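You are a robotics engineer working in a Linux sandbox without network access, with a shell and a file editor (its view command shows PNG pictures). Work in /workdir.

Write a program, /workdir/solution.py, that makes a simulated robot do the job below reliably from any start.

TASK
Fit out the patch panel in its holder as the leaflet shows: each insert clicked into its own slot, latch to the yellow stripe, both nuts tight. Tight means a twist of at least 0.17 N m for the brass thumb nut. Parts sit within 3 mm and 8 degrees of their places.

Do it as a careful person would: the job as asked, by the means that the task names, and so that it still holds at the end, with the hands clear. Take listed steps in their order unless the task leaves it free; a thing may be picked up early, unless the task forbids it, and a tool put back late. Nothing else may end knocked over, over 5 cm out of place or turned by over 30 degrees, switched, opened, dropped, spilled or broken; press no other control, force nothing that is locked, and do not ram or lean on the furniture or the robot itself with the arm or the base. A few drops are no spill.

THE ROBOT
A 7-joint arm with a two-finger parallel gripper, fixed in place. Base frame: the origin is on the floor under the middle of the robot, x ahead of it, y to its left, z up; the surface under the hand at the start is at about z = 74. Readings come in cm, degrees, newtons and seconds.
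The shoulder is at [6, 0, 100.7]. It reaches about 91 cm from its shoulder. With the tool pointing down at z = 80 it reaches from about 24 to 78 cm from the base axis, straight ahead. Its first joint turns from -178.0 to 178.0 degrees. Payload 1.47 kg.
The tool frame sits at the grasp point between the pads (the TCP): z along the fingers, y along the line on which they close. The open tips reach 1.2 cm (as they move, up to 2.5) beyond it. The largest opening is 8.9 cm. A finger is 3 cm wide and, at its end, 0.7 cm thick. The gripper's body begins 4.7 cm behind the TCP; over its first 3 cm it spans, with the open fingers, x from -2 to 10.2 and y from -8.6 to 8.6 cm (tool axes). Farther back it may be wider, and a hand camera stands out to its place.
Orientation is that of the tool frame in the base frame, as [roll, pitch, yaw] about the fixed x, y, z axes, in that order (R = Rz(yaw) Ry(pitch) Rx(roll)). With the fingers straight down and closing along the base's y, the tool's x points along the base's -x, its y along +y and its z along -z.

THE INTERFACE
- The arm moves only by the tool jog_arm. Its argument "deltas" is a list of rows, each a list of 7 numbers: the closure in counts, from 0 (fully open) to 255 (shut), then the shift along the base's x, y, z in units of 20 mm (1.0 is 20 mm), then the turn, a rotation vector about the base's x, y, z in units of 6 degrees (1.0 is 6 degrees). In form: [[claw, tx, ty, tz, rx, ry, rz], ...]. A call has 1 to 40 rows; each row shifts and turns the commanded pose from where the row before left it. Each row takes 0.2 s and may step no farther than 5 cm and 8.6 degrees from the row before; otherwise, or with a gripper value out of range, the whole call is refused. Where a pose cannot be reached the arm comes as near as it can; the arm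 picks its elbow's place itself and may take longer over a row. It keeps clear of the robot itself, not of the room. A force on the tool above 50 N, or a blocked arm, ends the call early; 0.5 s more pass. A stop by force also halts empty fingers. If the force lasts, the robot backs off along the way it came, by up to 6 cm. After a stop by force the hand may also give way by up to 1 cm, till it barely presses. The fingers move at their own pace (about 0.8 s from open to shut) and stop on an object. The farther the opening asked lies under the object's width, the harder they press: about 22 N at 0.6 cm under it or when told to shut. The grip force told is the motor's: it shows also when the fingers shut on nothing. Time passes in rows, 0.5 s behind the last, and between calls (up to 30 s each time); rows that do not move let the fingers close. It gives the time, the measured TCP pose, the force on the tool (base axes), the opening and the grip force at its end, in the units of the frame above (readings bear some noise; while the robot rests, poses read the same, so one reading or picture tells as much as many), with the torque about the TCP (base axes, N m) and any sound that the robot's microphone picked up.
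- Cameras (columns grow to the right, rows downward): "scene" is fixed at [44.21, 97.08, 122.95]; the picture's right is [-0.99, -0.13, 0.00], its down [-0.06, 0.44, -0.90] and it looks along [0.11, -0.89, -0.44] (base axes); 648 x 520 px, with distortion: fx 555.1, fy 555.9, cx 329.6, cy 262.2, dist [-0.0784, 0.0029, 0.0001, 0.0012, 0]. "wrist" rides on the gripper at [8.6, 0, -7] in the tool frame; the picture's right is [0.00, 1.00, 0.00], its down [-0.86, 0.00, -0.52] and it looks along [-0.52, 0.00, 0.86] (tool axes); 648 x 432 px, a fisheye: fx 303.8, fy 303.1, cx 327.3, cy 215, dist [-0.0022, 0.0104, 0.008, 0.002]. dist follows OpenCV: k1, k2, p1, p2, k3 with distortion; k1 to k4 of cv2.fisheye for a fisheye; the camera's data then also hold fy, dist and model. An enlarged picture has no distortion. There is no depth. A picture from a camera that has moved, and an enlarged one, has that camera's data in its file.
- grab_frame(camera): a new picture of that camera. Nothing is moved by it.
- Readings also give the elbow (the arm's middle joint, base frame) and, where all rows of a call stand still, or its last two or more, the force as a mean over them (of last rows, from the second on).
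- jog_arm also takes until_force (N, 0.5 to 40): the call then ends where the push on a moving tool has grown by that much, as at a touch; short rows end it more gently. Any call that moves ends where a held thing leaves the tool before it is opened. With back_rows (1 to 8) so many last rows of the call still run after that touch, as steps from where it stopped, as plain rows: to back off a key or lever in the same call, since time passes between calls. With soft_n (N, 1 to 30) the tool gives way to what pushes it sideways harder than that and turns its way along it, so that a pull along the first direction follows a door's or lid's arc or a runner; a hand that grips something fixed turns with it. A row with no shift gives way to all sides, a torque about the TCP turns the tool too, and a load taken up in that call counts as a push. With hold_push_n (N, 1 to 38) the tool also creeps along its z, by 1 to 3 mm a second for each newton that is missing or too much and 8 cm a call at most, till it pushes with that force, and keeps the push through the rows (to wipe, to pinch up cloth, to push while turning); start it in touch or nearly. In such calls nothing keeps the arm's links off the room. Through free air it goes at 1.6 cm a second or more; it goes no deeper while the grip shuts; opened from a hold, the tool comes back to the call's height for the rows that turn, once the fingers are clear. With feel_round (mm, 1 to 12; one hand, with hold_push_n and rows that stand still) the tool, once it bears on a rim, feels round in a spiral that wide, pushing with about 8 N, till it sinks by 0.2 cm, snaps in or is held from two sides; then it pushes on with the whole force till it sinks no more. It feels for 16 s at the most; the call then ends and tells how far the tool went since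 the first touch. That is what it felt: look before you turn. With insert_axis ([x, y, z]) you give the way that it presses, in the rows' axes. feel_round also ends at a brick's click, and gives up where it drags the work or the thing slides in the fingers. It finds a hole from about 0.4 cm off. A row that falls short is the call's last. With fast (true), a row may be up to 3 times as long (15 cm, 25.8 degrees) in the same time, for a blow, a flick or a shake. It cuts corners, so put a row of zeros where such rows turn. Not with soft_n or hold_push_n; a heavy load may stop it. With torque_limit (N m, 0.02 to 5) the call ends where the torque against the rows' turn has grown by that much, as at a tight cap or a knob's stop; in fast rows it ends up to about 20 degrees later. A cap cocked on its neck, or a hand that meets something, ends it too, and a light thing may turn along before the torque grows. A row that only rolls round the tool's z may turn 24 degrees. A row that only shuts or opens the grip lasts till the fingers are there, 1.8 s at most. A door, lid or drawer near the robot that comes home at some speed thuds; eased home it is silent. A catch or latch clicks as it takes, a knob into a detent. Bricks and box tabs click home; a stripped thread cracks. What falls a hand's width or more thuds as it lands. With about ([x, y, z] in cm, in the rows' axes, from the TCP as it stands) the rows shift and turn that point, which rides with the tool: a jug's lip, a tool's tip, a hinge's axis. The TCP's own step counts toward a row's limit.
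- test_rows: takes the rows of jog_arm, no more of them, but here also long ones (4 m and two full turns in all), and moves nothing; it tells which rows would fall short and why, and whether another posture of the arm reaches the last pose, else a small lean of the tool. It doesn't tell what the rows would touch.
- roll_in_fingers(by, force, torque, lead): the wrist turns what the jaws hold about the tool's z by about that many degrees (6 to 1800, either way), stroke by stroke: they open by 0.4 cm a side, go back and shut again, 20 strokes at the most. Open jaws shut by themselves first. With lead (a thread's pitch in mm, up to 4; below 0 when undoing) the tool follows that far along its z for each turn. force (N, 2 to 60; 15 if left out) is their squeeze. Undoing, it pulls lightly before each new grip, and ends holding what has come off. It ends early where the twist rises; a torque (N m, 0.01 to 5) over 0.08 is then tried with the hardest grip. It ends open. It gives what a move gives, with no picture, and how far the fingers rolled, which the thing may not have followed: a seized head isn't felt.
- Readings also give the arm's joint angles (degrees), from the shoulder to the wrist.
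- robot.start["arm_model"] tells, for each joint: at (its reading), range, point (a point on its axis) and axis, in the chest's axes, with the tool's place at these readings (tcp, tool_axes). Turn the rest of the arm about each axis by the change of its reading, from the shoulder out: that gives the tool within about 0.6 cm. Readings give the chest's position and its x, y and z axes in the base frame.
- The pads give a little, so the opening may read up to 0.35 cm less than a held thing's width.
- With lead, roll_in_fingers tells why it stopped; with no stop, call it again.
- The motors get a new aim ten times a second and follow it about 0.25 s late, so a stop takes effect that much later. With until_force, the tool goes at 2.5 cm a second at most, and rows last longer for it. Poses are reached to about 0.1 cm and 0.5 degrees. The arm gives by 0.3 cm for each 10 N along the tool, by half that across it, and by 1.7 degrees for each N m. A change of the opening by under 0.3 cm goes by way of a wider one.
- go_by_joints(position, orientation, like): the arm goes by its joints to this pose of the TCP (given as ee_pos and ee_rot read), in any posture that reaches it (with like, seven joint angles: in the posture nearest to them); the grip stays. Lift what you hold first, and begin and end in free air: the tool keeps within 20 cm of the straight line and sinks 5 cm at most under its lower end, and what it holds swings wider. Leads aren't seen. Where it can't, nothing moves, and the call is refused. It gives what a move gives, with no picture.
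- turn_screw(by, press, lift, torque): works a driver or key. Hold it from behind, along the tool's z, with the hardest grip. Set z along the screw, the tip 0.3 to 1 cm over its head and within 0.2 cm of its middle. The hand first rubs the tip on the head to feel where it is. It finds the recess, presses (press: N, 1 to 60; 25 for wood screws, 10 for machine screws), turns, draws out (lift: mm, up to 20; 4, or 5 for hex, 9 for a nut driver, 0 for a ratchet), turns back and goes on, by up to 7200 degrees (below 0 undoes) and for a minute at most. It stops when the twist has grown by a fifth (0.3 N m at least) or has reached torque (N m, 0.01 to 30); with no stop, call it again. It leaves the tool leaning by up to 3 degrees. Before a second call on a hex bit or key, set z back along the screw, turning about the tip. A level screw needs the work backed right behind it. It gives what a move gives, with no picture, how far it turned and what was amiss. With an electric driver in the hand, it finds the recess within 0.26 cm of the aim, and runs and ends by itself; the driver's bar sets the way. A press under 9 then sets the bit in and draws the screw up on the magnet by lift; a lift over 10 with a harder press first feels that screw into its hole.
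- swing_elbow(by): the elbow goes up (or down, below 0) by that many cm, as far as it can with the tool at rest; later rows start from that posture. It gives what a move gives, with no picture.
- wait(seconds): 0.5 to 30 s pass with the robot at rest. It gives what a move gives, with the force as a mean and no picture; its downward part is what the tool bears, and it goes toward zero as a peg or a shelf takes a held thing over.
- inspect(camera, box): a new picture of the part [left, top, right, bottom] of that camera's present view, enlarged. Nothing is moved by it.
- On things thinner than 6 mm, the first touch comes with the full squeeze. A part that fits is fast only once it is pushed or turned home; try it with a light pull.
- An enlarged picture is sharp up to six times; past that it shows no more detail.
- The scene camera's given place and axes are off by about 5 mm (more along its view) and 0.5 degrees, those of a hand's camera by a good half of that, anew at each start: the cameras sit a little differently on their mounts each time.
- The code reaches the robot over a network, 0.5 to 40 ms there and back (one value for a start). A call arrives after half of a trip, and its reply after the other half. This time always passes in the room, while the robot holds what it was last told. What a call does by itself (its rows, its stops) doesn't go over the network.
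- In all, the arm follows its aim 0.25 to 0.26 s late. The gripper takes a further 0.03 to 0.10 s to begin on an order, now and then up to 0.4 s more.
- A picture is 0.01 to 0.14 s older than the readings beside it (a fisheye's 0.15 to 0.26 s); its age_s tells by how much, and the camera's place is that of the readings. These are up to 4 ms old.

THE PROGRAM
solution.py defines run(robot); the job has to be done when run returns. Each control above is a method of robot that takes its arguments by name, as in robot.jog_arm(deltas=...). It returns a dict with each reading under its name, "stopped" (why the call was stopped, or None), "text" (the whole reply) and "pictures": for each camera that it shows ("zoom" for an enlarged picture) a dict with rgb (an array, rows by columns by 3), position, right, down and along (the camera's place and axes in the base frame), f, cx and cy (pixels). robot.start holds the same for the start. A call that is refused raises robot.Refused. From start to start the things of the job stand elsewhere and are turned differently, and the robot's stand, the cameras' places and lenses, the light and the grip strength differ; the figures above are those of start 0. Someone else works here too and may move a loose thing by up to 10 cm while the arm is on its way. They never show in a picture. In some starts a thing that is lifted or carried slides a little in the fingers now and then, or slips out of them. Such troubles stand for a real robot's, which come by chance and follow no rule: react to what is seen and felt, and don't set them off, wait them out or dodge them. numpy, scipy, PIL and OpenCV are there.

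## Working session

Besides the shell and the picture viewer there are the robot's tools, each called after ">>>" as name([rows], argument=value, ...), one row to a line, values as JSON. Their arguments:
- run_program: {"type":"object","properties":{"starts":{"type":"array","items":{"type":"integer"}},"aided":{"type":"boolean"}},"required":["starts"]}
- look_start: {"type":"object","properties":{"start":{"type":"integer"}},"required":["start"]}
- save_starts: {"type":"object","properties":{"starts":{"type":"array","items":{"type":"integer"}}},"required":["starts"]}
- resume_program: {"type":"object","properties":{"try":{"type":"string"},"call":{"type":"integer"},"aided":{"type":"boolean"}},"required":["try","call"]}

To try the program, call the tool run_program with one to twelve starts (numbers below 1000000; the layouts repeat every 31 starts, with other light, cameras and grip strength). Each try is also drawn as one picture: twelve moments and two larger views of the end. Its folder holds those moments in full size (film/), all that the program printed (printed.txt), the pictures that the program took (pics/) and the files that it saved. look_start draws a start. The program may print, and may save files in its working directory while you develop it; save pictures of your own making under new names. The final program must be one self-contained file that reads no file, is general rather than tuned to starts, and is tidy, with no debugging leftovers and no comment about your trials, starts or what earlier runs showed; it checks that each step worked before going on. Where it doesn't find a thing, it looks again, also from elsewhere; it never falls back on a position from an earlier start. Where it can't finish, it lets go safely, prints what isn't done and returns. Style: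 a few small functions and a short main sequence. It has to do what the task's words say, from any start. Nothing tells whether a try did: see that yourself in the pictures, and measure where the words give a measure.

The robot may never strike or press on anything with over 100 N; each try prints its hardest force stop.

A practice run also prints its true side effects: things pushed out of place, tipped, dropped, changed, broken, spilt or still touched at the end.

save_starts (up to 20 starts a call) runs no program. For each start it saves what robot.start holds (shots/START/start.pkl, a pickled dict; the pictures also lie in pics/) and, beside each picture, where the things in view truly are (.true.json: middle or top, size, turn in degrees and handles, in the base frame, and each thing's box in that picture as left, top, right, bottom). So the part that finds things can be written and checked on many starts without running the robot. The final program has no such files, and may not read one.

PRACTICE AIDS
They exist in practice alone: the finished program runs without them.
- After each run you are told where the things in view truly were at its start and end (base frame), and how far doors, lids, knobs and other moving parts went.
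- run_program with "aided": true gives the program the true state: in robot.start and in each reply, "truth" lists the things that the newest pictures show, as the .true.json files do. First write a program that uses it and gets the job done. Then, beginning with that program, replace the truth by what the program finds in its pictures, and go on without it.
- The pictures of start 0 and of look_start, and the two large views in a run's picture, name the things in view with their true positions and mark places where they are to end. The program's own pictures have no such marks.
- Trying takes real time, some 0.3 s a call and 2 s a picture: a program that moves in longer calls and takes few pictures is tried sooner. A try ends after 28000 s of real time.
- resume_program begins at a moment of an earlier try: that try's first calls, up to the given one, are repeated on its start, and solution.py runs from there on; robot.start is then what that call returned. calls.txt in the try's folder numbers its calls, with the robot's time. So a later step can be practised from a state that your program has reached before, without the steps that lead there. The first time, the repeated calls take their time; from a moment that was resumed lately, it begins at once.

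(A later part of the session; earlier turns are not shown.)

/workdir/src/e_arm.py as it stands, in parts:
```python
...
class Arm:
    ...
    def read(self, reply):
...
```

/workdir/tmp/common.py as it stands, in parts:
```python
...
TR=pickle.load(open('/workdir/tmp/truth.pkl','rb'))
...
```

```bash
cd /workdir && cat src/c_parts.py
```

```text
# ---------------------------------------------------------------- the parts' shapes

SPACING = 0.12


def segment(a, b):
    """Points along an edge, each with the edge's direction; short edges get fewer."""
    a, b = np.array(a, float), np.array(b, float)
    length = np.linalg.norm(b - a)
    count = max(round(length * min(length, 1.1) / SPACING), 1)
    steps = (np.arange(count)[:, None] + 0.5) / count
    return np.stack([a + steps * (b - a), np.tile(unit(b - a), (count, 1))], axis=1)


def circle(radius, z, x=0.0):
    angles = np.arange(0, 2 * np.pi, SPACING / radius)
    cos, sin = np.cos(angles), np.sin(angles)
    return np.stack([np.c_[x + radius * cos, radius * sin, z + 0 * cos],
                     np.c_[-sin, cos, 0 * cos]], axis=1)


def box(x, y, z):
    """A box's two corners; a single number is a half width."""
    return np.transpose([(-span, span) if np.isscalar(span) else span for span in (x, y, z)])


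def corners(box):
    return np.array(list(product(*box.T)))


class Blocks:
    """A shape made of boxes."""

    def __init__(self, boxes, rings=()):
        self.boxes = np.array(boxes)
        self.hull = np.concatenate([corners(b) for b in boxes])
        edges = [segment(a, b) for block in boxes for a, b in combinations(corners(block), 2)
                 if np.sum(a != b) == 1]
        self.edges = np.concatenate(edges + list(rings))

    def outline(self, eye, every):
        """The edges that are seen from that point."""
        points = self.edges[::every, :1]
        rays = eye - points + 1e-9
        near = (self.boxes[:, 0] + 0.01 - points) / rays
        far = (self.boxes[:, 1] - 0.01 - points) / rays
        enter, leave = np.minimum(near, far).max(axis=-1), np.maximum(near, far).min(axis=-1)
        return self.edges[::every][~np.any((enter < leave) & (leave > 0), axis=1)]


class Tube:
    """A round shape with a hole along its z."""

    def __init__(self, radius, hole, height):
        self.radius, self.height = radius, height
        self.ends = [(circle(radius, z), circle(hole, z)) for z in (0, height)]
        self.hull = np.concatenate([rim[:, 0] for rim, _ in self.ends])

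    def outline(self, eye, every):
        edges = []
        for (rim, hole), facing in zip(self.ends, (eye[2] < 0, eye[2] > self.height)):
            edges += [rim, hole] if facing else [rim[rim[:, 0, :2] @ eye[:2] > self.radius ** 2]]
        spread = np.arccos(min(self.radius / np.hypot(*eye[:2]), 1))
        for angle in np.arctan2(eye[1], eye[0]) + (np.array([-spread, spread]) if spread else []):
            x, y = self.radius * np.cos(angle), self.radius * np.sin(angle)
            edges.append(segment((x, y, 0), (x, y, self.height)))
        return np.concatenate(edges)[::every]


# Each part stands on its origin; an insert's latch is at +y; the bar's origin is one hole.
NOSE = box(0.735, 0.815, (0, 0.9))
TEETH = [box(x, (y - 0.165, y + 0.165), (2.6, 3.3))
         for x in ((-0.83, -0.35), (0.35, 0.83)) for y in 0.41 * np.arange(-2, 3)]
SHAPES = {
    "jack": Blocks([NOSE, box(0.85, 1.05, (0.9, 2.6)), box(0.4, (1.05, 1.22), (0.9, 2.1)), *TEETH]),
    "blank": Blocks([NOSE, box(0.85, 1.05, (0.9, 1.2)), box(0.4, (1.05, 1.22), (0.9, 1.2)),
                     box(0.7, 0.6, (1.2, 2.5))]),
    "spacer": Tube(0.7, 0.37, 3.6),
    "nut": Tube(1.2, 0.33, 1.4),
    "bar": Blocks([box((-1, 23.6), 0.7, (0, 1))], [circle(0.35, 1, x) for x in (0, 22.6)]),
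}


@dataclass(eq=False)
class Part:
    kind: str
    pose: np.ndarray
    colour: str = ""
    match: float = 0.0
    weight: float = 0.0

    @property
    def name(self):
        return f"{self.colour} jack" if self.kind == "jack" else self.kind

    @property
    def hull(self):
        return place(self.pose, SHAPES[self.kind].hull)

    @property
    def middle(self):
        return (self.hull.min(axis=0) + self.hull.max(axis=0)) / 2


# ---------------------------------------------------------------- finding the parts

def drawn(view, kind, T, every=1):
    """A part's visible edges in the picture: their points, pixels and normals."""
    edges = SHAPES[kind].outline(place(inverse(T), view.eye), every)
    pixels = view.project(place(T, edges[:, 0]))
    along = view.project(place(T, edges[:, 0] + 0.01 * edges[:, 1])) - pixels
    keep = np.linalg.norm(along, axis=-1) > 0.003 * view.scale(T[:3, 3])
    return edges[keep, 0], pixels[keep], unit(along[keep, ::-1] * (-1, 1))


class Edges:
    """The sharp edges of a picture; soft shadows are left out."""

    def __init__(self, view, blur):
        self.view = view
        image = np.log(view.rgb + 12)
        image = cv2.GaussianBlur(image, (0, 0), blur) - cv2.GaussianBlur(image, (0, 0), 3 * blur)
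        x, y = (cv2.Sobel(image, -1, *order) * blur / 2 for order in ((1, 0), (0, 1)))
        self.tensor = np.stack([x * x, x * y, y * y], axis=-1).mean(axis=2)

    @staticmethod
    def across(tensor, normals):
        x, y = normals[..., 0], normals[..., 1]
        return tensor[..., 0] * x * x + 2 * tensor[..., 1] * x * y + tensor[..., 2] * y * y

    def strength(self, tensor, normals):
        """From 0 to 1: how clearly an edge with that normal runs here."""
        across, whole = self.across(tensor, normals), tensor[..., 0] + tensor[..., 2]
        return (across / (whole + 1e-9)) ** 4 * across / (across + 0.05 ** 2)

    def rate(self, kind, T):
        """How clearly each visible edge point of a part shows."""
        _, pixels, normals = drawn(self.view, kind, T)
        shown = self.view.shows(pixels)
        if shown.sum() < 30:
            return np.zeros(30)
        return self.strength(sample(self.tensor, pixels[shown]), normals[shown])

    def refine(self, kind, T, moved, count, reaches):
        """Pulls a part's edges onto the picture's; moved(T, x) makes `count` changes to T."""
        scale = self.view.scale(T[:3, 3])
        for reach in reaches:
            points, pixels, normals = drawn(self.view, kind, T)
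            steps = np.linspace(-reach, reach, 21) * scale
            line = sample(self.tensor, pixels[:, None] + steps[:, None] * normals[:, None])
            clear = self.strength(line, normals[:, None]) * self.view.shows(pixels)[:, None]
            peaks = clear * self.across(line, normals[:, None]) ** 0.25
            best = (peaks * np.exp(-0.5 * (steps / steps[-1]) ** 2)).argmax(axis=1)
            weights = clear[np.arange(len(best)), best] * (best % 20 > 0)

            def errors(x):
                shifts = self.view.project(place(moved(T, x), points)) - pixels
                misses = np.sum(shifts * normals, axis=1) - steps[best]
                return np.r_[weights * misses / (0.3 * steps[-1]), 0.3 * x]

            T = moved(T, least_squares(errors, np.zeros(count), loss="cauchy", max_nfev=8).x)
        return T


def on_table(T, x):
    """T shifted on the table and turned about its origin (x[2] in tens of degrees)."""
    return pose(T[:3, 3] + (x[0], x[1], 0), 10 * x[2]) @ pose(-T[:3, 3]) @ T


def silhouette(view, points, margin=0):
    """The pixels that a convex thing with these corners covers."""
    mask = np.zeros(view.rgb.shape[:2], np.uint8)
    pixels = np.int32(np.clip(view.project(points), -1e4, 1e4))
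    cv2.fillConvexPoly(mask, cv2.convexHull(pixels), 1)
    return cv2.dilate(mask, np.ones((2 * int(margin) + 1,) * 2)) > 0


def tint(rgb):
    """Colour without brightness."""
    values = np.log(rgb + 12)
    return values - values.mean(axis=-1, keepdims=True)


def colour_name(tints):
    """The colour of the more colourful half of these tints, taken against the table's."""
    strengths = np.linalg.norm(tints, axis=-1)
    red, green, blue = np.median(tints[strengths >= np.median(strengths)], axis=0)
    hue, strength = heading((2 * red - green - blue, 3 ** 0.5 * (green - blue))), np.median(strengths)
    if np.linalg.norm((red, green, blue)) < 0.17:
        return "white" if strength > 0.04 else "grey"
    return min(HUES, key=lambda name: abs(wrapped(HUES[name] - hue)))


class Finder(Edges):
    """Finds the parts that are on the table in an enlarged picture."""

    def __init__(self, view, table, table_tint):
        self.table = table
        self.scale = view.scale(view.ground(np.divide(view.rgb.shape[1::-1], 2), table))
        super().__init__(view, max(self.scale / 24, 0.9))
        self.tints = tint(cv2.GaussianBlur(view.rgb, (0, 0), 2)) - table_tint
        self.bare = np.linalg.norm(self.tints, axis=-1) < 0.04
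        odd = cv2.morphologyEx(np.uint8(~self.bare), cv2.MORPH_CLOSE, np.ones((5, 5)))
        core = cv2.distanceTransform(odd, cv2.DIST_L2, 5) > 2.5 * self.scale
        near = cv2.distanceTransform(np.uint8(~core), cv2.DIST_L2, 5) < 3.4 * self.scale
        self.clutter = cv2.dilate(odd * near, np.ones((9, 9))) > 0
        angles = np.arange(12) * np.pi / 12
        slack = np.ones((2 * round(0.05 * self.scale) + 1,) * 2)
        self.maps = np.stack([
            cv2.blur(cv2.dilate(self.strength(self.tensor, normal), slack), (3, 3)) - 0.4
            for normal in np.float32(np.c_[np.cos(angles), np.sin(angles)])])

    def search(self, kind, pixel, stance, yaws):
        """For each yaw, the place around the pixel where that kind of part fits best."""
        view, found = self.view, []
        shifts = np.round(np.arange(-12, 13) * 0.1 * self.scale).astype(int)
        height = 0.6 * Part(kind, stance).hull[:, 2].max()
        origin = view.ground(pixel, self.table + height) - (0, 0, height)
        for yaw in yaws:
            points, pixels, normals = drawn(view, kind, pose(origin, yaw) @ stance, 2)
            pixels, normals = pixels[points[:, 0] < 3.5], normals[points[:, 0] < 3.5]
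            bins = np.round(np.arctan2(*normals.T[::-1]) * 12 / np.pi).astype(int) % 12
            columns, rows = np.round(pixels.T).astype(int)[..., None] + shifts
            rows, columns = rows.clip(0, len(view.rgb) - 1), columns.clip(0, len(view.rgb[0]) - 1)
            total = self.maps[bins[:, None, None], rows[:, :, None], columns[:, None]].sum(axis=0)
            row, column = np.unravel_index(total.argmax(), total.shape)
            at = view.ground(view.project(origin) + shifts[[column, row]], self.table)
            found.append((total.max(), pose(at, yaw) @ stance))
        return sorted(found, key=lambda fit: -fit[0])

    def fit(self, kind, T):
        """The part of that kind that fits best near T."""
        if kind == "bar":
            T = max((T @ pose(yaw=turn) for turn in np.arange(-8, 8, 0.4)),
                    key=lambda T: self.rate(kind, T).sum())
        part = Part(kind, self.refine(kind, T, on_table, 3, (0.25, 0.15, 0.1, 0.07)))
        rates = self.rate(kind, part.pose)
        part.match, part.weight = rates.mean(), np.sum(rates - 0.3)
        part.colour = colour_name(self.tints[silhouette(self.view, part.hull)])
        return part

    def plausible(self, part):
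        view = self.view
        if part.kind == "bar":
            pixels = view.project(place(part.pose, [(0, 0, 1), (0.75, 0, 1), (-0.7, 0, 1)]))
            hole, *rim = sample(view.rgb, pixels).sum(axis=-1)
            whole = view.shows(pixels).all() and hole < 0.75 * min(rim)
        else:
            whole = view.shows(view.project(part.hull), 0).all()
        return whole and part.colour in COLOURS[part.kind] and part.match > LEAST_MATCH[part.kind]

    def explain(self, pixel):
        """The part that explains the edges around the pixel best, if any does."""
        fits = []
        for kind in SHAPES:
            found = self.search(kind, pixel, np.eye(4), SEARCH_YAWS[kind])
            for total, T in found[:6 if kind == "jack" else 1]:
                if total > 8 and self.view.shows(self.view.project(T[:3, 3])):
                    fits.append(self.fit(kind, T))
        return max(filter(self.plausible, fits), key=lambda part: part.weight, default=None)

    def parts(self, hidden):
        """Tries each small spot with edges all round, the clearest first."""
        whole = self.tensor[..., :1] + self.tensor[..., 2:]
        edges = self.tensor / (whole + 0.06 ** 2) * (whole > 0.03 ** 2)
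        hidden, found = hidden | self.clutter, []
        tried = np.zeros(hidden.shape, np.uint8)
        for _ in range(25):
            small = cv2.resize(edges * ~hidden[..., None], None, fx=0.25, fy=0.25,
                               interpolation=cv2.INTER_AREA)
            xx, xy, yy = cv2.split(cv2.GaussianBlur(small, (0, 0), 0.17 * self.scale))
            spots = ((xx + yy) / 2 - np.hypot((xx - yy) / 2, xy)) * (tried[::4, ::4] == 0)
            if spots.max() < 0.05:
                break
            pixel = 4 * np.array(np.unravel_index(spots.argmax(), spots.shape)[::-1]) + 2
            part = self.explain(pixel)
            cv2.circle(tried, pixel.tolist(), int(1.6 * self.scale), 1, -1)
            if part and all(np.linalg.norm(part.middle - p.middle) > 1.3 for p in found):
                hidden |= silhouette(self.view, part.hull, 0.2 * self.scale)
                found.append(part)
        return found


SEARCH_YAWS = {"jack": range(0, 180, 6), "blank": range(0, 180, 6), "spacer": [0], "nut": [0],
               "bar": range(0, 360, 6)}
LEAST_MATCH = {"jack": 0.38, "blank": 0.47, "spacer": 0.47, "nut": 0.55, "bar": 0.5}
HUES = {"red": 3, "orange": 32, "yellow": 50, "green": 110, "blue": 220}
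COLOURS = {"jack": ["white", *HUES], "blank": ["grey"], "spacer": ["white"],
           "nut": ["yellow", "orange"], "bar": ["grey", "white"]}
```

```bash
cd /workdir && cat src/d_panel.py src/e_arm.py src/f_look.py src/x_data.py
```

```text
# ---------------------------------------------------------------- the panel

def spot_panel(view, around, radius):
    """The pose that best fits a dark plate with a yellow stripe, and how well it fits."""
    step = 0.25
    grid = np.arange(-radius, radius, step)
    flat, shown = view.flatten(pose(around), grid, grid)
    flat = flat / np.median(flat[shown], axis=0) * shown[..., None] + ~shown[..., None]
    yellow = np.float32(np.clip(yellowness(flat), 0, 0.4))
    images = [cv2.morphologyEx(yellow, cv2.MORPH_TOPHAT, np.ones((7, 7))),
              np.float32(np.clip(flat[..., 2], 0.3, 1.0))]
    x, y = np.meshgrid(*[np.arange(-60, 61) * step] * 2)
    best = (-1.0, None)
    for yaw in np.arange(-180, 180, 3.0):
        u, v, _ = np.moveaxis(place(pose(yaw=-yaw), np.stack([x, y, 0 * x], axis=-1)), -1, 0)
        near = (abs(u) < 14) & (abs(v) < 4.5)
        stripe = (abs(u) < STRIPE_END) & (abs(v - 1.7) < 0.3)
        plate = (abs(u) < 12.7) & (abs(v) < 2.2)
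        score = 1.0
        for image, mark in zip(images, (stripe, ~plate)):
            mark = np.float32((mark - mark[near].mean()) * near)
            score = score * np.maximum(cv2.filter2D(image, -1, mark / mark[mark > 0].sum()), 0)
        row, column = np.unravel_index(score.argmax(), score.shape)
        if score.max() > best[0]:
            best = (score.max(), pose(np.add(around, (grid[column], grid[row], 0)), yaw))
    return best[1], best[0]


def blob_middle(values, xs, ys):
    """Centroid and area of the bright blob nearest to a patch's middle, if it stands free."""
    low, high = np.percentile(values, 25), np.percentile(values, 99.5)
    labels, count = ndimage.label(values > (low + high) / 2)
    if high < 1.5 * low + 10 or not count:
        return None
    x, y = np.meshgrid(xs, ys)
    distance = np.hypot(x - xs.mean(), y - ys.mean())
    blob = labels == labels.flat[np.where(labels, distance, 99).argmin()]
    if blob[[0, -1]].any() or blob[:, [0, -1]].any():
        return None
    return x[blob].mean(), y[blob].mean(), blob.sum() * (xs[1] - xs[0]) * (ys[1] - ys[0])


def digit_marks(view, panel, reach):
    marks = []
    offsets = np.arange(-0.5 - reach, 0.5 + reach, 0.015)
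    for slot, (dx, y, area) in zip(SLOT_X, DIGITS):
        flat, shown = view.flatten(panel, slot + dx + offsets, y + offsets)
        found = blob_middle(flat.min(axis=-1) * shown, slot + dx + offsets, y + offsets)
        if found and shown.mean() > 0.95 and 0.7 < found[2] / area < 1.5:
            marks += [((slot + dx, y), found[:2], axis) for axis in (0, 1)]
    return marks


def stripe_marks(view, panel, reach):
    marks = []
    middle, width = (STRIPE_NEAR + STRIPE_FAR) / 2, STRIPE_FAR - STRIPE_NEAR
    ys = middle + np.arange(-0.35 - reach, 0.35 + reach, 0.01)
    for x in np.arange(-9.0, 9.1, 1.5):
        flat, shown = view.flatten(panel, x + np.linspace(-0.3, 0.3, 9), ys)
        profile = yellowness(flat).mean(axis=1)
        yellow = ys[profile > (profile.min() + profile.max()) / 2]
        if shown.all() and np.ptp(profile) > 20 and abs(np.ptp(yellow) - width) < 0.07:
            marks.append(((x, middle), (x, yellow.mean()), 1))
    return marks


def panel_marks(view, panel, reach):
    """The print as seen: (point on the panel, pixel, the panel's axis that it tells)."""
    marks = digit_marks(view, panel, reach) + stripe_marks(view, panel, reach)
    return [((*point, 0), view.project(place(panel, (*seen, 0))), axis)
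            for point, seen, axis in marks]


def mark_errors(view, panel, marks):
    if not marks:
        return np.zeros(0)
    points, pixels, axes = map(np.array, zip(*marks))
    errors = place(inverse(panel), view.ground(pixels, panel[2, 3])) - points
    return errors[np.arange(len(axes)), axes]


def calibrate(views, panel):
    """The camera's mount error and the panel's pose that make all views agree."""
    def apply(x):
        for view in views:
            view.camera = view.stated @ nudge(x)
        return panel @ pose(x[6:9], x[9])

    def errors(x):
        moved = apply(x)
        found = [mark_errors(view, moved, m) / 0.015 for view, m in zip(views, marks)]
        return np.concatenate(found + [x[:6] / 0.5, x[8:9] / 0.5])

    x = np.zeros(10)
    for reach in (0.7, 0.3, 0.1):
        moved = apply(x)
        marks = [panel_marks(view, moved, reach) for view in views]
        x = least_squares(errors, x, loss="soft_l1").x
    good = sum(len(m) >= 12 for m in marks)
    if good < 4 or np.median(abs(errors(x))) > 1.5:
        raise Trouble("the views of the panel do not agree")
    return nudge(x), apply(x)


def follow_panel(view, panel):
    """The panel's pose in this view; it has a little play in its holder."""
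    def errors(x):
        return np.r_[mark_errors(view, panel @ pose((*x[:2], 0), x[2]), marks) / 0.015, x / 0.1]

    marks = panel_marks(view, panel, 0.15)
    x = least_squares(errors, np.zeros(3), loss="soft_l1").x
    return panel @ pose((*x[:2], 0), x[2])


# ---------------------------------------------------------------- the arm

def hand_down(at, yaw):
    return pose(at, yaw, roll=180)


def lean_and_yaw(T):
    """Splits the tool's orientation into a lean (rotation vector) and a yaw."""
    axis = np.cross([0, 0, -1], T[:3, 2])
    lean = unit(axis) * np.degrees(np.arctan2(np.linalg.norm(axis), -T[2, 2]))
    return lean, heading((nudge([0, 0, 0, *-lean]) @ T)[:3, 0])


def wrist_of(T):
    """For this tool pose: the arm's stretch, and about where the last joint stands."""
    wrist = place(T, (0, 0, -TOOL_LENGTH))
    inward = place(inverse(T), SHOULDER) * (1, 1, 0)
    stretch = np.linalg.norm(wrist + T[:3, :3] @ unit(inward) * WRIST_OFFSET - SHOULDER)
    return stretch, wrapped(180 - heading(inward))


def in_reach(T):
    stretch, twist = wrist_of(T)
    return 22 < stretch < ARM_LENGTH and abs(twist) < 160


def claw_for(opening):
    return float(np.clip(np.interp(opening, (0, 0.75, 5.4, 8.85), (255, 230, 100, 0)), 0, 255))


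class Arm:
    """Moves the tool to absolute poses and keeps the latest readings."""

    def __init__(self, robot):
        self.robot = robot
        self.claw = 0
        self.heard = ""
        self.mount = np.eye(4)
        self.read(robot.start)
        self.aim = self.tool
        self.lens = View(robot.start["pictures"]["wrist"])
        self.to_camera = inverse(self.tool) @ self.lens.stated

    def read(self, reply):
        self.reply = reply
        roll, pitch, yaw = reply["ee_rot"]
        self.tool = pose(reply["ee_pos"], yaw, pitch, roll)
        self.width = reply["width"]
        self.force = np.array(reply.get("mean force", reply["ft_force"]))
        self.twist = reply["joint angles"][6]
        self.heard += str(reply.get("heard", ""))

    def follow(self, path, rest=0, **options):
        """Sends the tool through these poses; tells why it stopped short, if it did."""
        rows = []
        for T in list(path) + [path[-1] if len(path) else self.aim] * rest:
            turn = turn_of(T @ inverse(self.aim))
            rows.append([self.claw, *(T[:3, 3] - self.aim[:3, 3]) / 2, *turn / 6])
            self.aim = T
        for first in range(0, len(rows), 40):
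            self.read(self.robot.jog_arm(deltas=np.array(rows[first:first + 40]).tolist(),
                                         **options))
            if self.reply["stopped"]:
                self.aim = self.tool
                return self.reply["stopped"]
        return None

    def line(self, start, goal, twist, step):
        """Poses along a straight line that turn the last joint within its range."""
        (lean0, yaw0), (lean1, yaw1) = lean_and_yaw(start), lean_and_yaw(goal)
        swing = wrapped(heading(goal[:3, 3] - SHOULDER) - heading(start[:3, 3] - SHOULDER))
        about = twist - wrist_of(goal)[1] + swing
        turn = about + wrapped(yaw1 - yaw0 - about)
        shift = goal[:3, 3] - start[:3, 3]
        angle = np.linalg.norm(lean1 - lean0) + abs(turn)
        count = int(max(np.linalg.norm(shift) / step, angle / 8.3)) + 1
        return [pose(start[:3, 3] + s * shift) @ nudge([0, 0, 0, *(lean0 + s * (lean1 - lean0))])
                @ hand_down((0, 0, 0), yaw0 + s * turn) for s in np.arange(1, count + 1) / count]

    def move(self, *goals, step=4.0, rest=0):
        """Goes through the goals in free air."""
        path, start, twist = [], self.aim, self.twist
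        for goal in goals:
            path += self.line(start, goal, twist, step)
            start, twist = goal, wrist_of(goal)[1]
        stopped = self.follow(path, rest)
        if stopped or np.linalg.norm(self.tool[:3, 3] - start[:3, 3]) > 1.0:
            self.aim = self.tool
            raise Trouble(f"the arm did not arrive ({stopped or 'out of reach'})")

    def grip(self, opening):
        self.claw = claw_for(opening)
        self.follow([], rest=1)

    def raise_elbow(self, goal):
        """Goes to a pose in free air, ending with the elbow up."""
        like = [heading(goal[:3, 3] - SHOULDER), 0, 0, 105, 0, 75, wrist_of(goal)[1]]
        angles = Rotation.from_matrix(goal[:3, :3]).as_euler("xyz", degrees=True)
        self.read(self.robot.go_by_joints(position=goal[:3, 3].tolist(),
                                          orientation=angles.tolist(), like=like))
        self.aim = goal

    def overview(self):
        return View(self.robot.grab_frame(camera="wrist")["pictures"]["wrist"], self.mount)

    def zoom(self, point, span):
        """An enlarged picture that spans so many cm around the point."""
        camera = self.tool @ self.to_camera @ self.mount
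        half = self.lens.data["f"] * np.arctan(span / 2 / np.linalg.norm(point - camera[:3, 3]))
        size = np.array(self.lens.rgb.shape[1::-1])
        half = int(np.clip(half, 54, size.min() / 2))
        corner = np.clip(self.lens.project(point, camera) - half, 0, size - 2 * half).astype(int)
        reply = self.robot.inspect(camera="wrist", box=[*corner.tolist(),
                                                        *(corner + 2 * half).tolist()])
        return View(reply["pictures"]["zoom"], self.mount)


# ---------------------------------------------------------------- looking and travelling

def leaning(towards, lean):
    """The turn that leans a downward tool's tip towards that heading."""
    return pose(yaw=towards) @ pose(pitch=-lean) @ pose(yaw=-towards)


def clear_of_leaflet(T, panel):
    u, v, z = place(inverse(panel) @ T, HAND).T
    return not np.any((abs(u) < 25) & (v > 12.5 + 0.5 * (z + PANEL_HEIGHT)) & (z < 27))


def viewpoint(point, distance, panel, turn=30.0, lean=0.0, slant=25.0):
    """The reachable tool pose nearest to the wished one from which the camera sees the point.

    turn is counted from the camera lying on the robot's side; slant from the tool's axis.
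    """
    outward = heading(point - SHOULDER)
    changes = product((0, 20, -20, 45, -45, 90, -90), (0, 5, 10, 20, 30, 40), (0, 7, 14), (0, 3, 8))
    for change in sorted(changes, key=lambda change: np.abs(change) @ (0.3, 1, 0.7, 2)):
        yaw, tilt, angle, length = np.add((outward + 180 + turn, lean, slant, distance), change)
        T = leaning(outward, tilt) @ hand_down((0, 0, 0), yaw)
        ray = place(pose(pitch=-min(angle, 38)), (0, 0, length))
        T[:3, 3] = point - place(T, CAMERA + ray)
        lowest = place(T, HAND)[:, 2].min() - panel[2, 3]
        if in_reach(T) and clear_of_leaflet(T, panel) and lowest > STUD_HEIGHT + 0.7:
            return T
    raise Trouble("no place to look from")


CAMERA = np.array([8.6, 0, -7.0])
HAND = np.array([(x, y, z) for x in (-2, 2) for y in (-5.2, 5.2) for z in (2.5,)] + [(x, y, z) for x in (-2, 2) for y in (-8.6, 8.6) for z in (-4.7,)]
                + [(10.2, y, z) for y in (-2.5, 2.5) for z in (-4.7, -10)])
import time, pickle
def run(robot):
    t0=time.time()
    arm = Arm(robot)
    def s(t): r=arm.reply; (t,r['time_s'],round(time.time()-t0),r['ee_pos'],r['ee_rot'],r['joint angles'],np.round(wrist_of(arm.tool),1))
    under = arm.tool[:3, 3] * (1, 1, 0) + (0, 0, TABLE_ABOUT + PANEL_HEIGHT)
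    panel, score = spot_panel(arm.lens, under + 15 * unit((under - SHOULDER) * (1, 1, 0)), 60)
    ('spot', np.round(panel[:3, 3], 1), heading(panel[:3, 0]), score)
    T = viewpoint(panel[:3, 3], 34, panel)
    arm.raise_elbow(T); s('elbow'); arm.follow([], rest=4); s('rest')
    view = arm.zoom(panel[:3, 3], 36)
    panel, score = spot_panel(view, panel[:3, 3], 20)
    ('spot', np.round(panel[:3, 3], 1), heading(panel[:3, 0]), score)
    views = [view]
    for u, d, turn, lean, slant, span in ((-5, 19, 40, 0, 30, 14), (-5, 22, 100, 25, 25, 14), (0, 24, 180, 25, 30, 24), (5, 22, -100, 25, 25, 14), (5, 19, -80, 0, 30, 14), (0, 30, -30, 0, 20, 24)):
        p = place(panel, (u, 0, 0))
        arm.move(viewpoint(p, d, panel, turn, lean, slant), rest=4); s('cal')
        views.append(arm.zoom(p, span))
    arm.mount, panel = calibrate(views, panel)
    print('mount', np.round(arm.mount[:3, 3], 3), np.round(turn_of(arm.mount), 3), np.round(panel[:3, 3], 3), heading(panel[:3, 0]), [len(panel_marks(v, panel, .1)) for v in views])
    tiles=[]
    for u, v in ((-24, 3), (-24, -21), (0, -21), (0, 3), (24, 3), (24, -21)):
        p = place(panel, (u, v, -PANEL_HEIGHT))
        arm.move(viewpoint(p, 38, panel, turn=-30, slant=20), rest=4); s('tile')
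        tiles.append(arm.zoom(p, 31))
    p = place(panel, (0, 21, 11))
    arm.move(viewpoint(p, 38, panel, turn=-25, lean=30, slant=25), rest=4); s('leaflet')
    leaf=arm.zoom(place(panel, (-9, 20, 9)), 26)
    pickle.dump(dict(mount=arm.mount, panel=panel, views=[v.data for v in views], tiles=[v.data for v in tiles], leaf=leaf.data), open('data.pkl', 'wb'))
    arm.grip(0); arm.follow([], rest=5); print('grip', arm.reply['gripper_force'])
```

```bash
cd /workdir; cat tmp/common.py tmp/f1.py tmp/f2.py; cat tmp/panels.txt; nproc; free -g
```

```text
import sys,glob,pickle,json,time; sys.path.insert(0,'/workdir')
exec(''.join(open(f).read() for f in sorted(glob.glob('/workdir/src/[a-w]_*.py'))))
TR=pickle.load(open('/workdir/tmp/truth.pkl','rb'))
def survey(s): return pickle.load(open(f'/workdir/data/survey_{s}.pkl','rb'))
STARTS=sorted(int(f.split('_')[-1][:-4]) for f in glob.glob('/workdir/data/survey_*.pkl'))
exec(open('tmp/common.py').read())
KN={'jack':'jack','blank':'blank','spacer':'spacer','nut':'nut','cable bar':'bar'}
def truth(s):
    out=[]
    for t in TR[s%31]:
        k=[v for n,v in KN.items() if n in t['name']]
        if not k: continue
        k=k[0]; T=pose((*t['centre'][:2],74),t['yaw'])
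        if k in('jack','blank'): T=T@pose((0,-.08,0))
        if k=='bar':
            out.append(Part(k,T@pose((11.3,0,0),180))); T=T@pose((-11.3,0,0))
        out.append(Part(k,T,t['name'].split()[0] if k=='jack' else ''))
    return out
if __name__=='__main__':
  for s in map(int,sys.argv[1:]):
    d=survey(s); table=d['panel'][2,3]-2.2
    for i,p in enumerate(d['tiles']):
        v=View(p,d['mount']); t0=time.time(); F=Finder(v,table); B=F.blobs(); t1=time.time()
        for q in truth(s):
            px=v.project(place(q.pose,(0,0,.6*(q.hull[:,2].max()-74))))
            if not v.shows(px,35): continue
            x,y=px.astype(int); w=B[y-25:y+26,x-25:x+26]; r,c=np.unravel_index(w.argmax(),w.shape); pk=np.array([x-25+c,y-25+r])
            t2=time.time(); out=[]
            for k in SHAPES:
                tot,T=F.search(k,pk); f=F.fit(k,T); ra=F.rate(k,f.pose)
                out.append('%s%s %.0f %.2f'%('*' if k==q.kind else '',k[:2],tot,f.match))
                if k==q.kind: e=(*(f.pose-q.pose)[:2,3],(heading(f.pose[:3,0])-heading(q.pose[:3,0])+90)%180-90 if k not in('nut','spacer') else 0)
            print(s,i,'%-12s'%q.name,'%.3f %.1f'%(w.max(),np.linalg.norm(pk-px)/F.unit),np.round(e,2),' | '.join(out),round(time.time()-t2,2))
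exec(open('tmp/f1.py').read().split("if __name__")[0])
def hidden(v,P):
    m=silhouette(v,place(P,corners(box(14.5,3.4,(-2.2,-1.2)))),2)|silhouette(v,place(P,corners(box(13.3,2.8,(-2.2,0)))),2)
    for x in STUD_X: m|=silhouette(v,place(P,corners(box((x-.3,x+.3),.3,(0,5.8)))),2)
    return m
def one(s):
    d=survey(s); P=d['panel']; table=P[2,3]-2.2; T=truth(s); got=set(); out=[]; t0=time.time(); st=[]
    t0t=np.median([tint(np.float32(p['rgb'][::8,::8])) for p in d['tiles']],axis=(0,1,2))
    for i,p in enumerate(d['tiles']):
        v=View(p,d['mount']); F=Finder(v,table,t0t)
        for f in F.parts(hidden(v,P)):
            q=min(T,key=lambda q:apart(q.pose,f.pose)); e=apart(q.pose,f.pose)
            inside=v.shows(v.project(f.hull)).mean()
            ye=(heading(f.pose[:3,0])-heading(q.pose[:3,0])+90)%180-90 if q.kind in('jack','blank','bar') else 0
            if e<.4 and q.name==f.name and abs(ye)<4: got.add(id(q)); st.append((f.name,f.match,getattr(f,'hsv',None)))
            else: out.append('  %d false %s %.2f at uv %s inside %.1f (near %s %.1f %.0f)'%(i,f.name,f.match,place(inverse(P),f.middle)[:2].round(),inside,q.name,e,ye))
    miss=[(q.name,place(inverse(P),q.middle)[:2].round()) for q in T if id(q) not in got and not(q.kind=='bar' and any(id(r) in got for r in T if r.kind=='bar'))]
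    print(s,round(time.time()-t0),'missing',miss,len(out),''.join('\n'+o for o in out[:4]),flush=True)
    return st
from multiprocessing import Pool
cv2.setNumThreads(1)
S=sum(Pool(2).map(one,[int(a) for a in sys.argv[1:]] or STARTS,1),[])
for n in sorted({s[0] for s in S}):
    m=[s[1] for s in S if s[0]==n]; h=[s[2] for s in S if s[0]==n and s[2]]
    if h: h=np.array(h,float); h[:,0]=wrapped(h[:,0]-90)+90
    print(n,len(m),np.percentile(m,[0,10,50,100]).round(2),(h.min(0).round(2).tolist(),h.max(0).round(2).tolist()) if len(h) else '')
0 [56.  2.] [62.3 21.9] -90 0.135  9.1
1 [ 81. -20.] [72.6 11.1] -90 0.139 [72.5, 11.0] 9.4
2 [70. 41.] [67.2 11. ] -90 0.096 [67.5, 11.0] 7.2
3 [ 96. -15.] [67.6 10.4] -90 0.085 [67.5, 11.0] 10.5
4 [105. -22.] [ 66.3 -29.4] -134 0.067 [66.1, -29.4] 8.4
5 [75. 54.] [67.5 16.5] -90 0.096 [67.5, 16.0] 10.1
6 [57. 59.] [19.3 68. ] 0 0.124 [19.0, 67.5] 9.1
7 [52.  2.] [62.4 30.6] -90 0.104 [62.5, 31.0] 8.9
8 [ 81. -44.] [66.4  1.1] -90 0.058 [67.5, 1.0] 7.6
9 [81. -3.] [62.5 15.8] -90 0.13  8.1
10 [ 62. -36.] [62.1 11.4] -90 0.133  8.2
11 [72. -3.] [67.  20.8] -90 0.137 [67.5, 21.0] 9.2
12 [68. 46.] [67.  20.7] -90 0.066 [67.5, 21.0] 11.4
13 [73. -2.] [62.2 16. ] -90 0.142 [62.5, 16.0] 7.8
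14 [75. 64.] [62.3 25.7] -90 0.118  8.5
15 [85. 55.] [62.3 15.8] -90 0.114 [62.5, 16.0] 8.8
16 [84. 35.] [67.5 11.3] -90 0.13 [67.5, 11.0] 8.5
17 [78. 44.] [62.  25.8] -90 0.107 [62.5, 26.0] 9.2
18 [59. -2.] [67.2 20.7] -90 0.112 [67.5, 21.0] 7.6
19 [77. -4.] [62.5 20.8] -90 0.038  8.7
20 [65. -4.] [67.  16.1] -90 0.084 [67.5, 16.0] 8.4
21 [82. -8.] [62.3 26.2] -90 0.092  9.1
22 [ 75. -29.] [62.4 11.3] -90 0.124 [62.5, 11.0] 8.4
23 [57. 67.] [61.7 21.2] -90 0.094  9.2
24 [53.  3.] [61.8 20.6] -90 0.108  8.1
25 [82. 48.] [72.6 15.3] -90 0.092  7.5
26 [72. 24.] [67.   0.7] -90 0.098  10.2
27 [82. 49.] [62.4 31.3] -90 0.14  9.0
28 [ 74. -14.] [67.5 10.6] -90 0.142 [67.5, 11.0] 9.4
29 [93. 38.] [67.3 10.9] -90 0.088  9.7
30 [64.  4.] [62.6 22.1] -90 0.101 [62.5, 21.0] 8.9
2
               total        used        free      shared  buff/cache   available
Mem:               3           0           2           0           0           3
Swap:              0           0           0
```

```bash
cd /workdir && ls runs | tail -5; ls data; python - <<'E'
exec(open('tmp/common.py').read())
for t in TR[1]: print({k:(np.round(v,1).tolist() if isinstance(v,(list,float)) else v) for k,v in t.items() if k in('name','centre','size','yaw')})
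E
```

```text
014_start26
014_start27
014_start29
014_start4
014_start8
hand
s19
survey_1.pkl
survey_12.pkl
survey_13.pkl
survey_17.pkl
survey_2.pkl
survey_23.pkl
survey_25.pkl
survey_26.pkl
survey_27.pkl
survey_29.pkl
survey_4.pkl
survey_6.pkl
survey_8.pkl
{'name': 'cable bar', 'centre': [53.7, 15.7, 74.5], 'size': [24.6, 1.4, 1.0], 'yaw': 9.0}
{'name': 'long spacer', 'centre': [57.1, 37.0, 75.8], 'size': [1.4, 1.4, 3.6], 'yaw': -138.0}
{'name': 'long spacer', 'centre': [64.0, -7.2, 75.8], 'size': [1.4, 1.4, 3.6], 'yaw': -107.0}
{'name': 'blue keystone jack', 'centre': [80.4, 22.1, 75.6], 'size': [1.7, 2.3, 3.3], 'yaw': 165.0}
{'name': 'yellow keystone jack', 'centre': [50.5, 6.3, 75.6], 'size': [1.7, 2.3, 3.3], 'yaw': -64.0}
{'name': 'blank insert', 'centre': [80.0, 14.5, 75.2], 'size': [1.7, 2.3, 2.5], 'yaw': -41.0}
{'name': 'red keystone jack', 'centre': [76.9, 37.1, 75.6], 'size': [1.7, 2.3, 3.3], 'yaw': 110.0}
{'name': 'green keystone jack', 'centre': [65.0, 3.5, 75.6], 'size': [1.7, 2.3, 3.3], 'yaw': 117.0}
{'name': 'white keystone jack', 'centre': [80.5, 8.4, 75.6], 'size': [1.7, 2.3, 3.3], 'yaw': 161.0}
{'name': 'blank insert', 'centre': [64.5, 24.7, 75.2], 'size': [1.7, 2.3, 2.5], 'yaw': -94.0}
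{'name': 'orange keystone jack', 'centre': [62.7, 9.1, 75.6], 'size': [1.7, 2.3, 3.3], 'yaw': 30.0}
{'name': 'brass thumb nut', 'centre': [66.5, 32.5, 74.7], 'size': [2.4, 2.4, 1.4], 'yaw': -169.0}
{'name': 'brass thumb nut', 'centre': [82.0, -6.3, 74.7], 'size': [2.4, 2.4, 1.4], 'yaw': 70.0}
{'name': 'patch panel', 'centre': [72.5, 11.0, 78.6], 'size': [25.4, 4.4, 6.8], 'yaw': -90.0}
```

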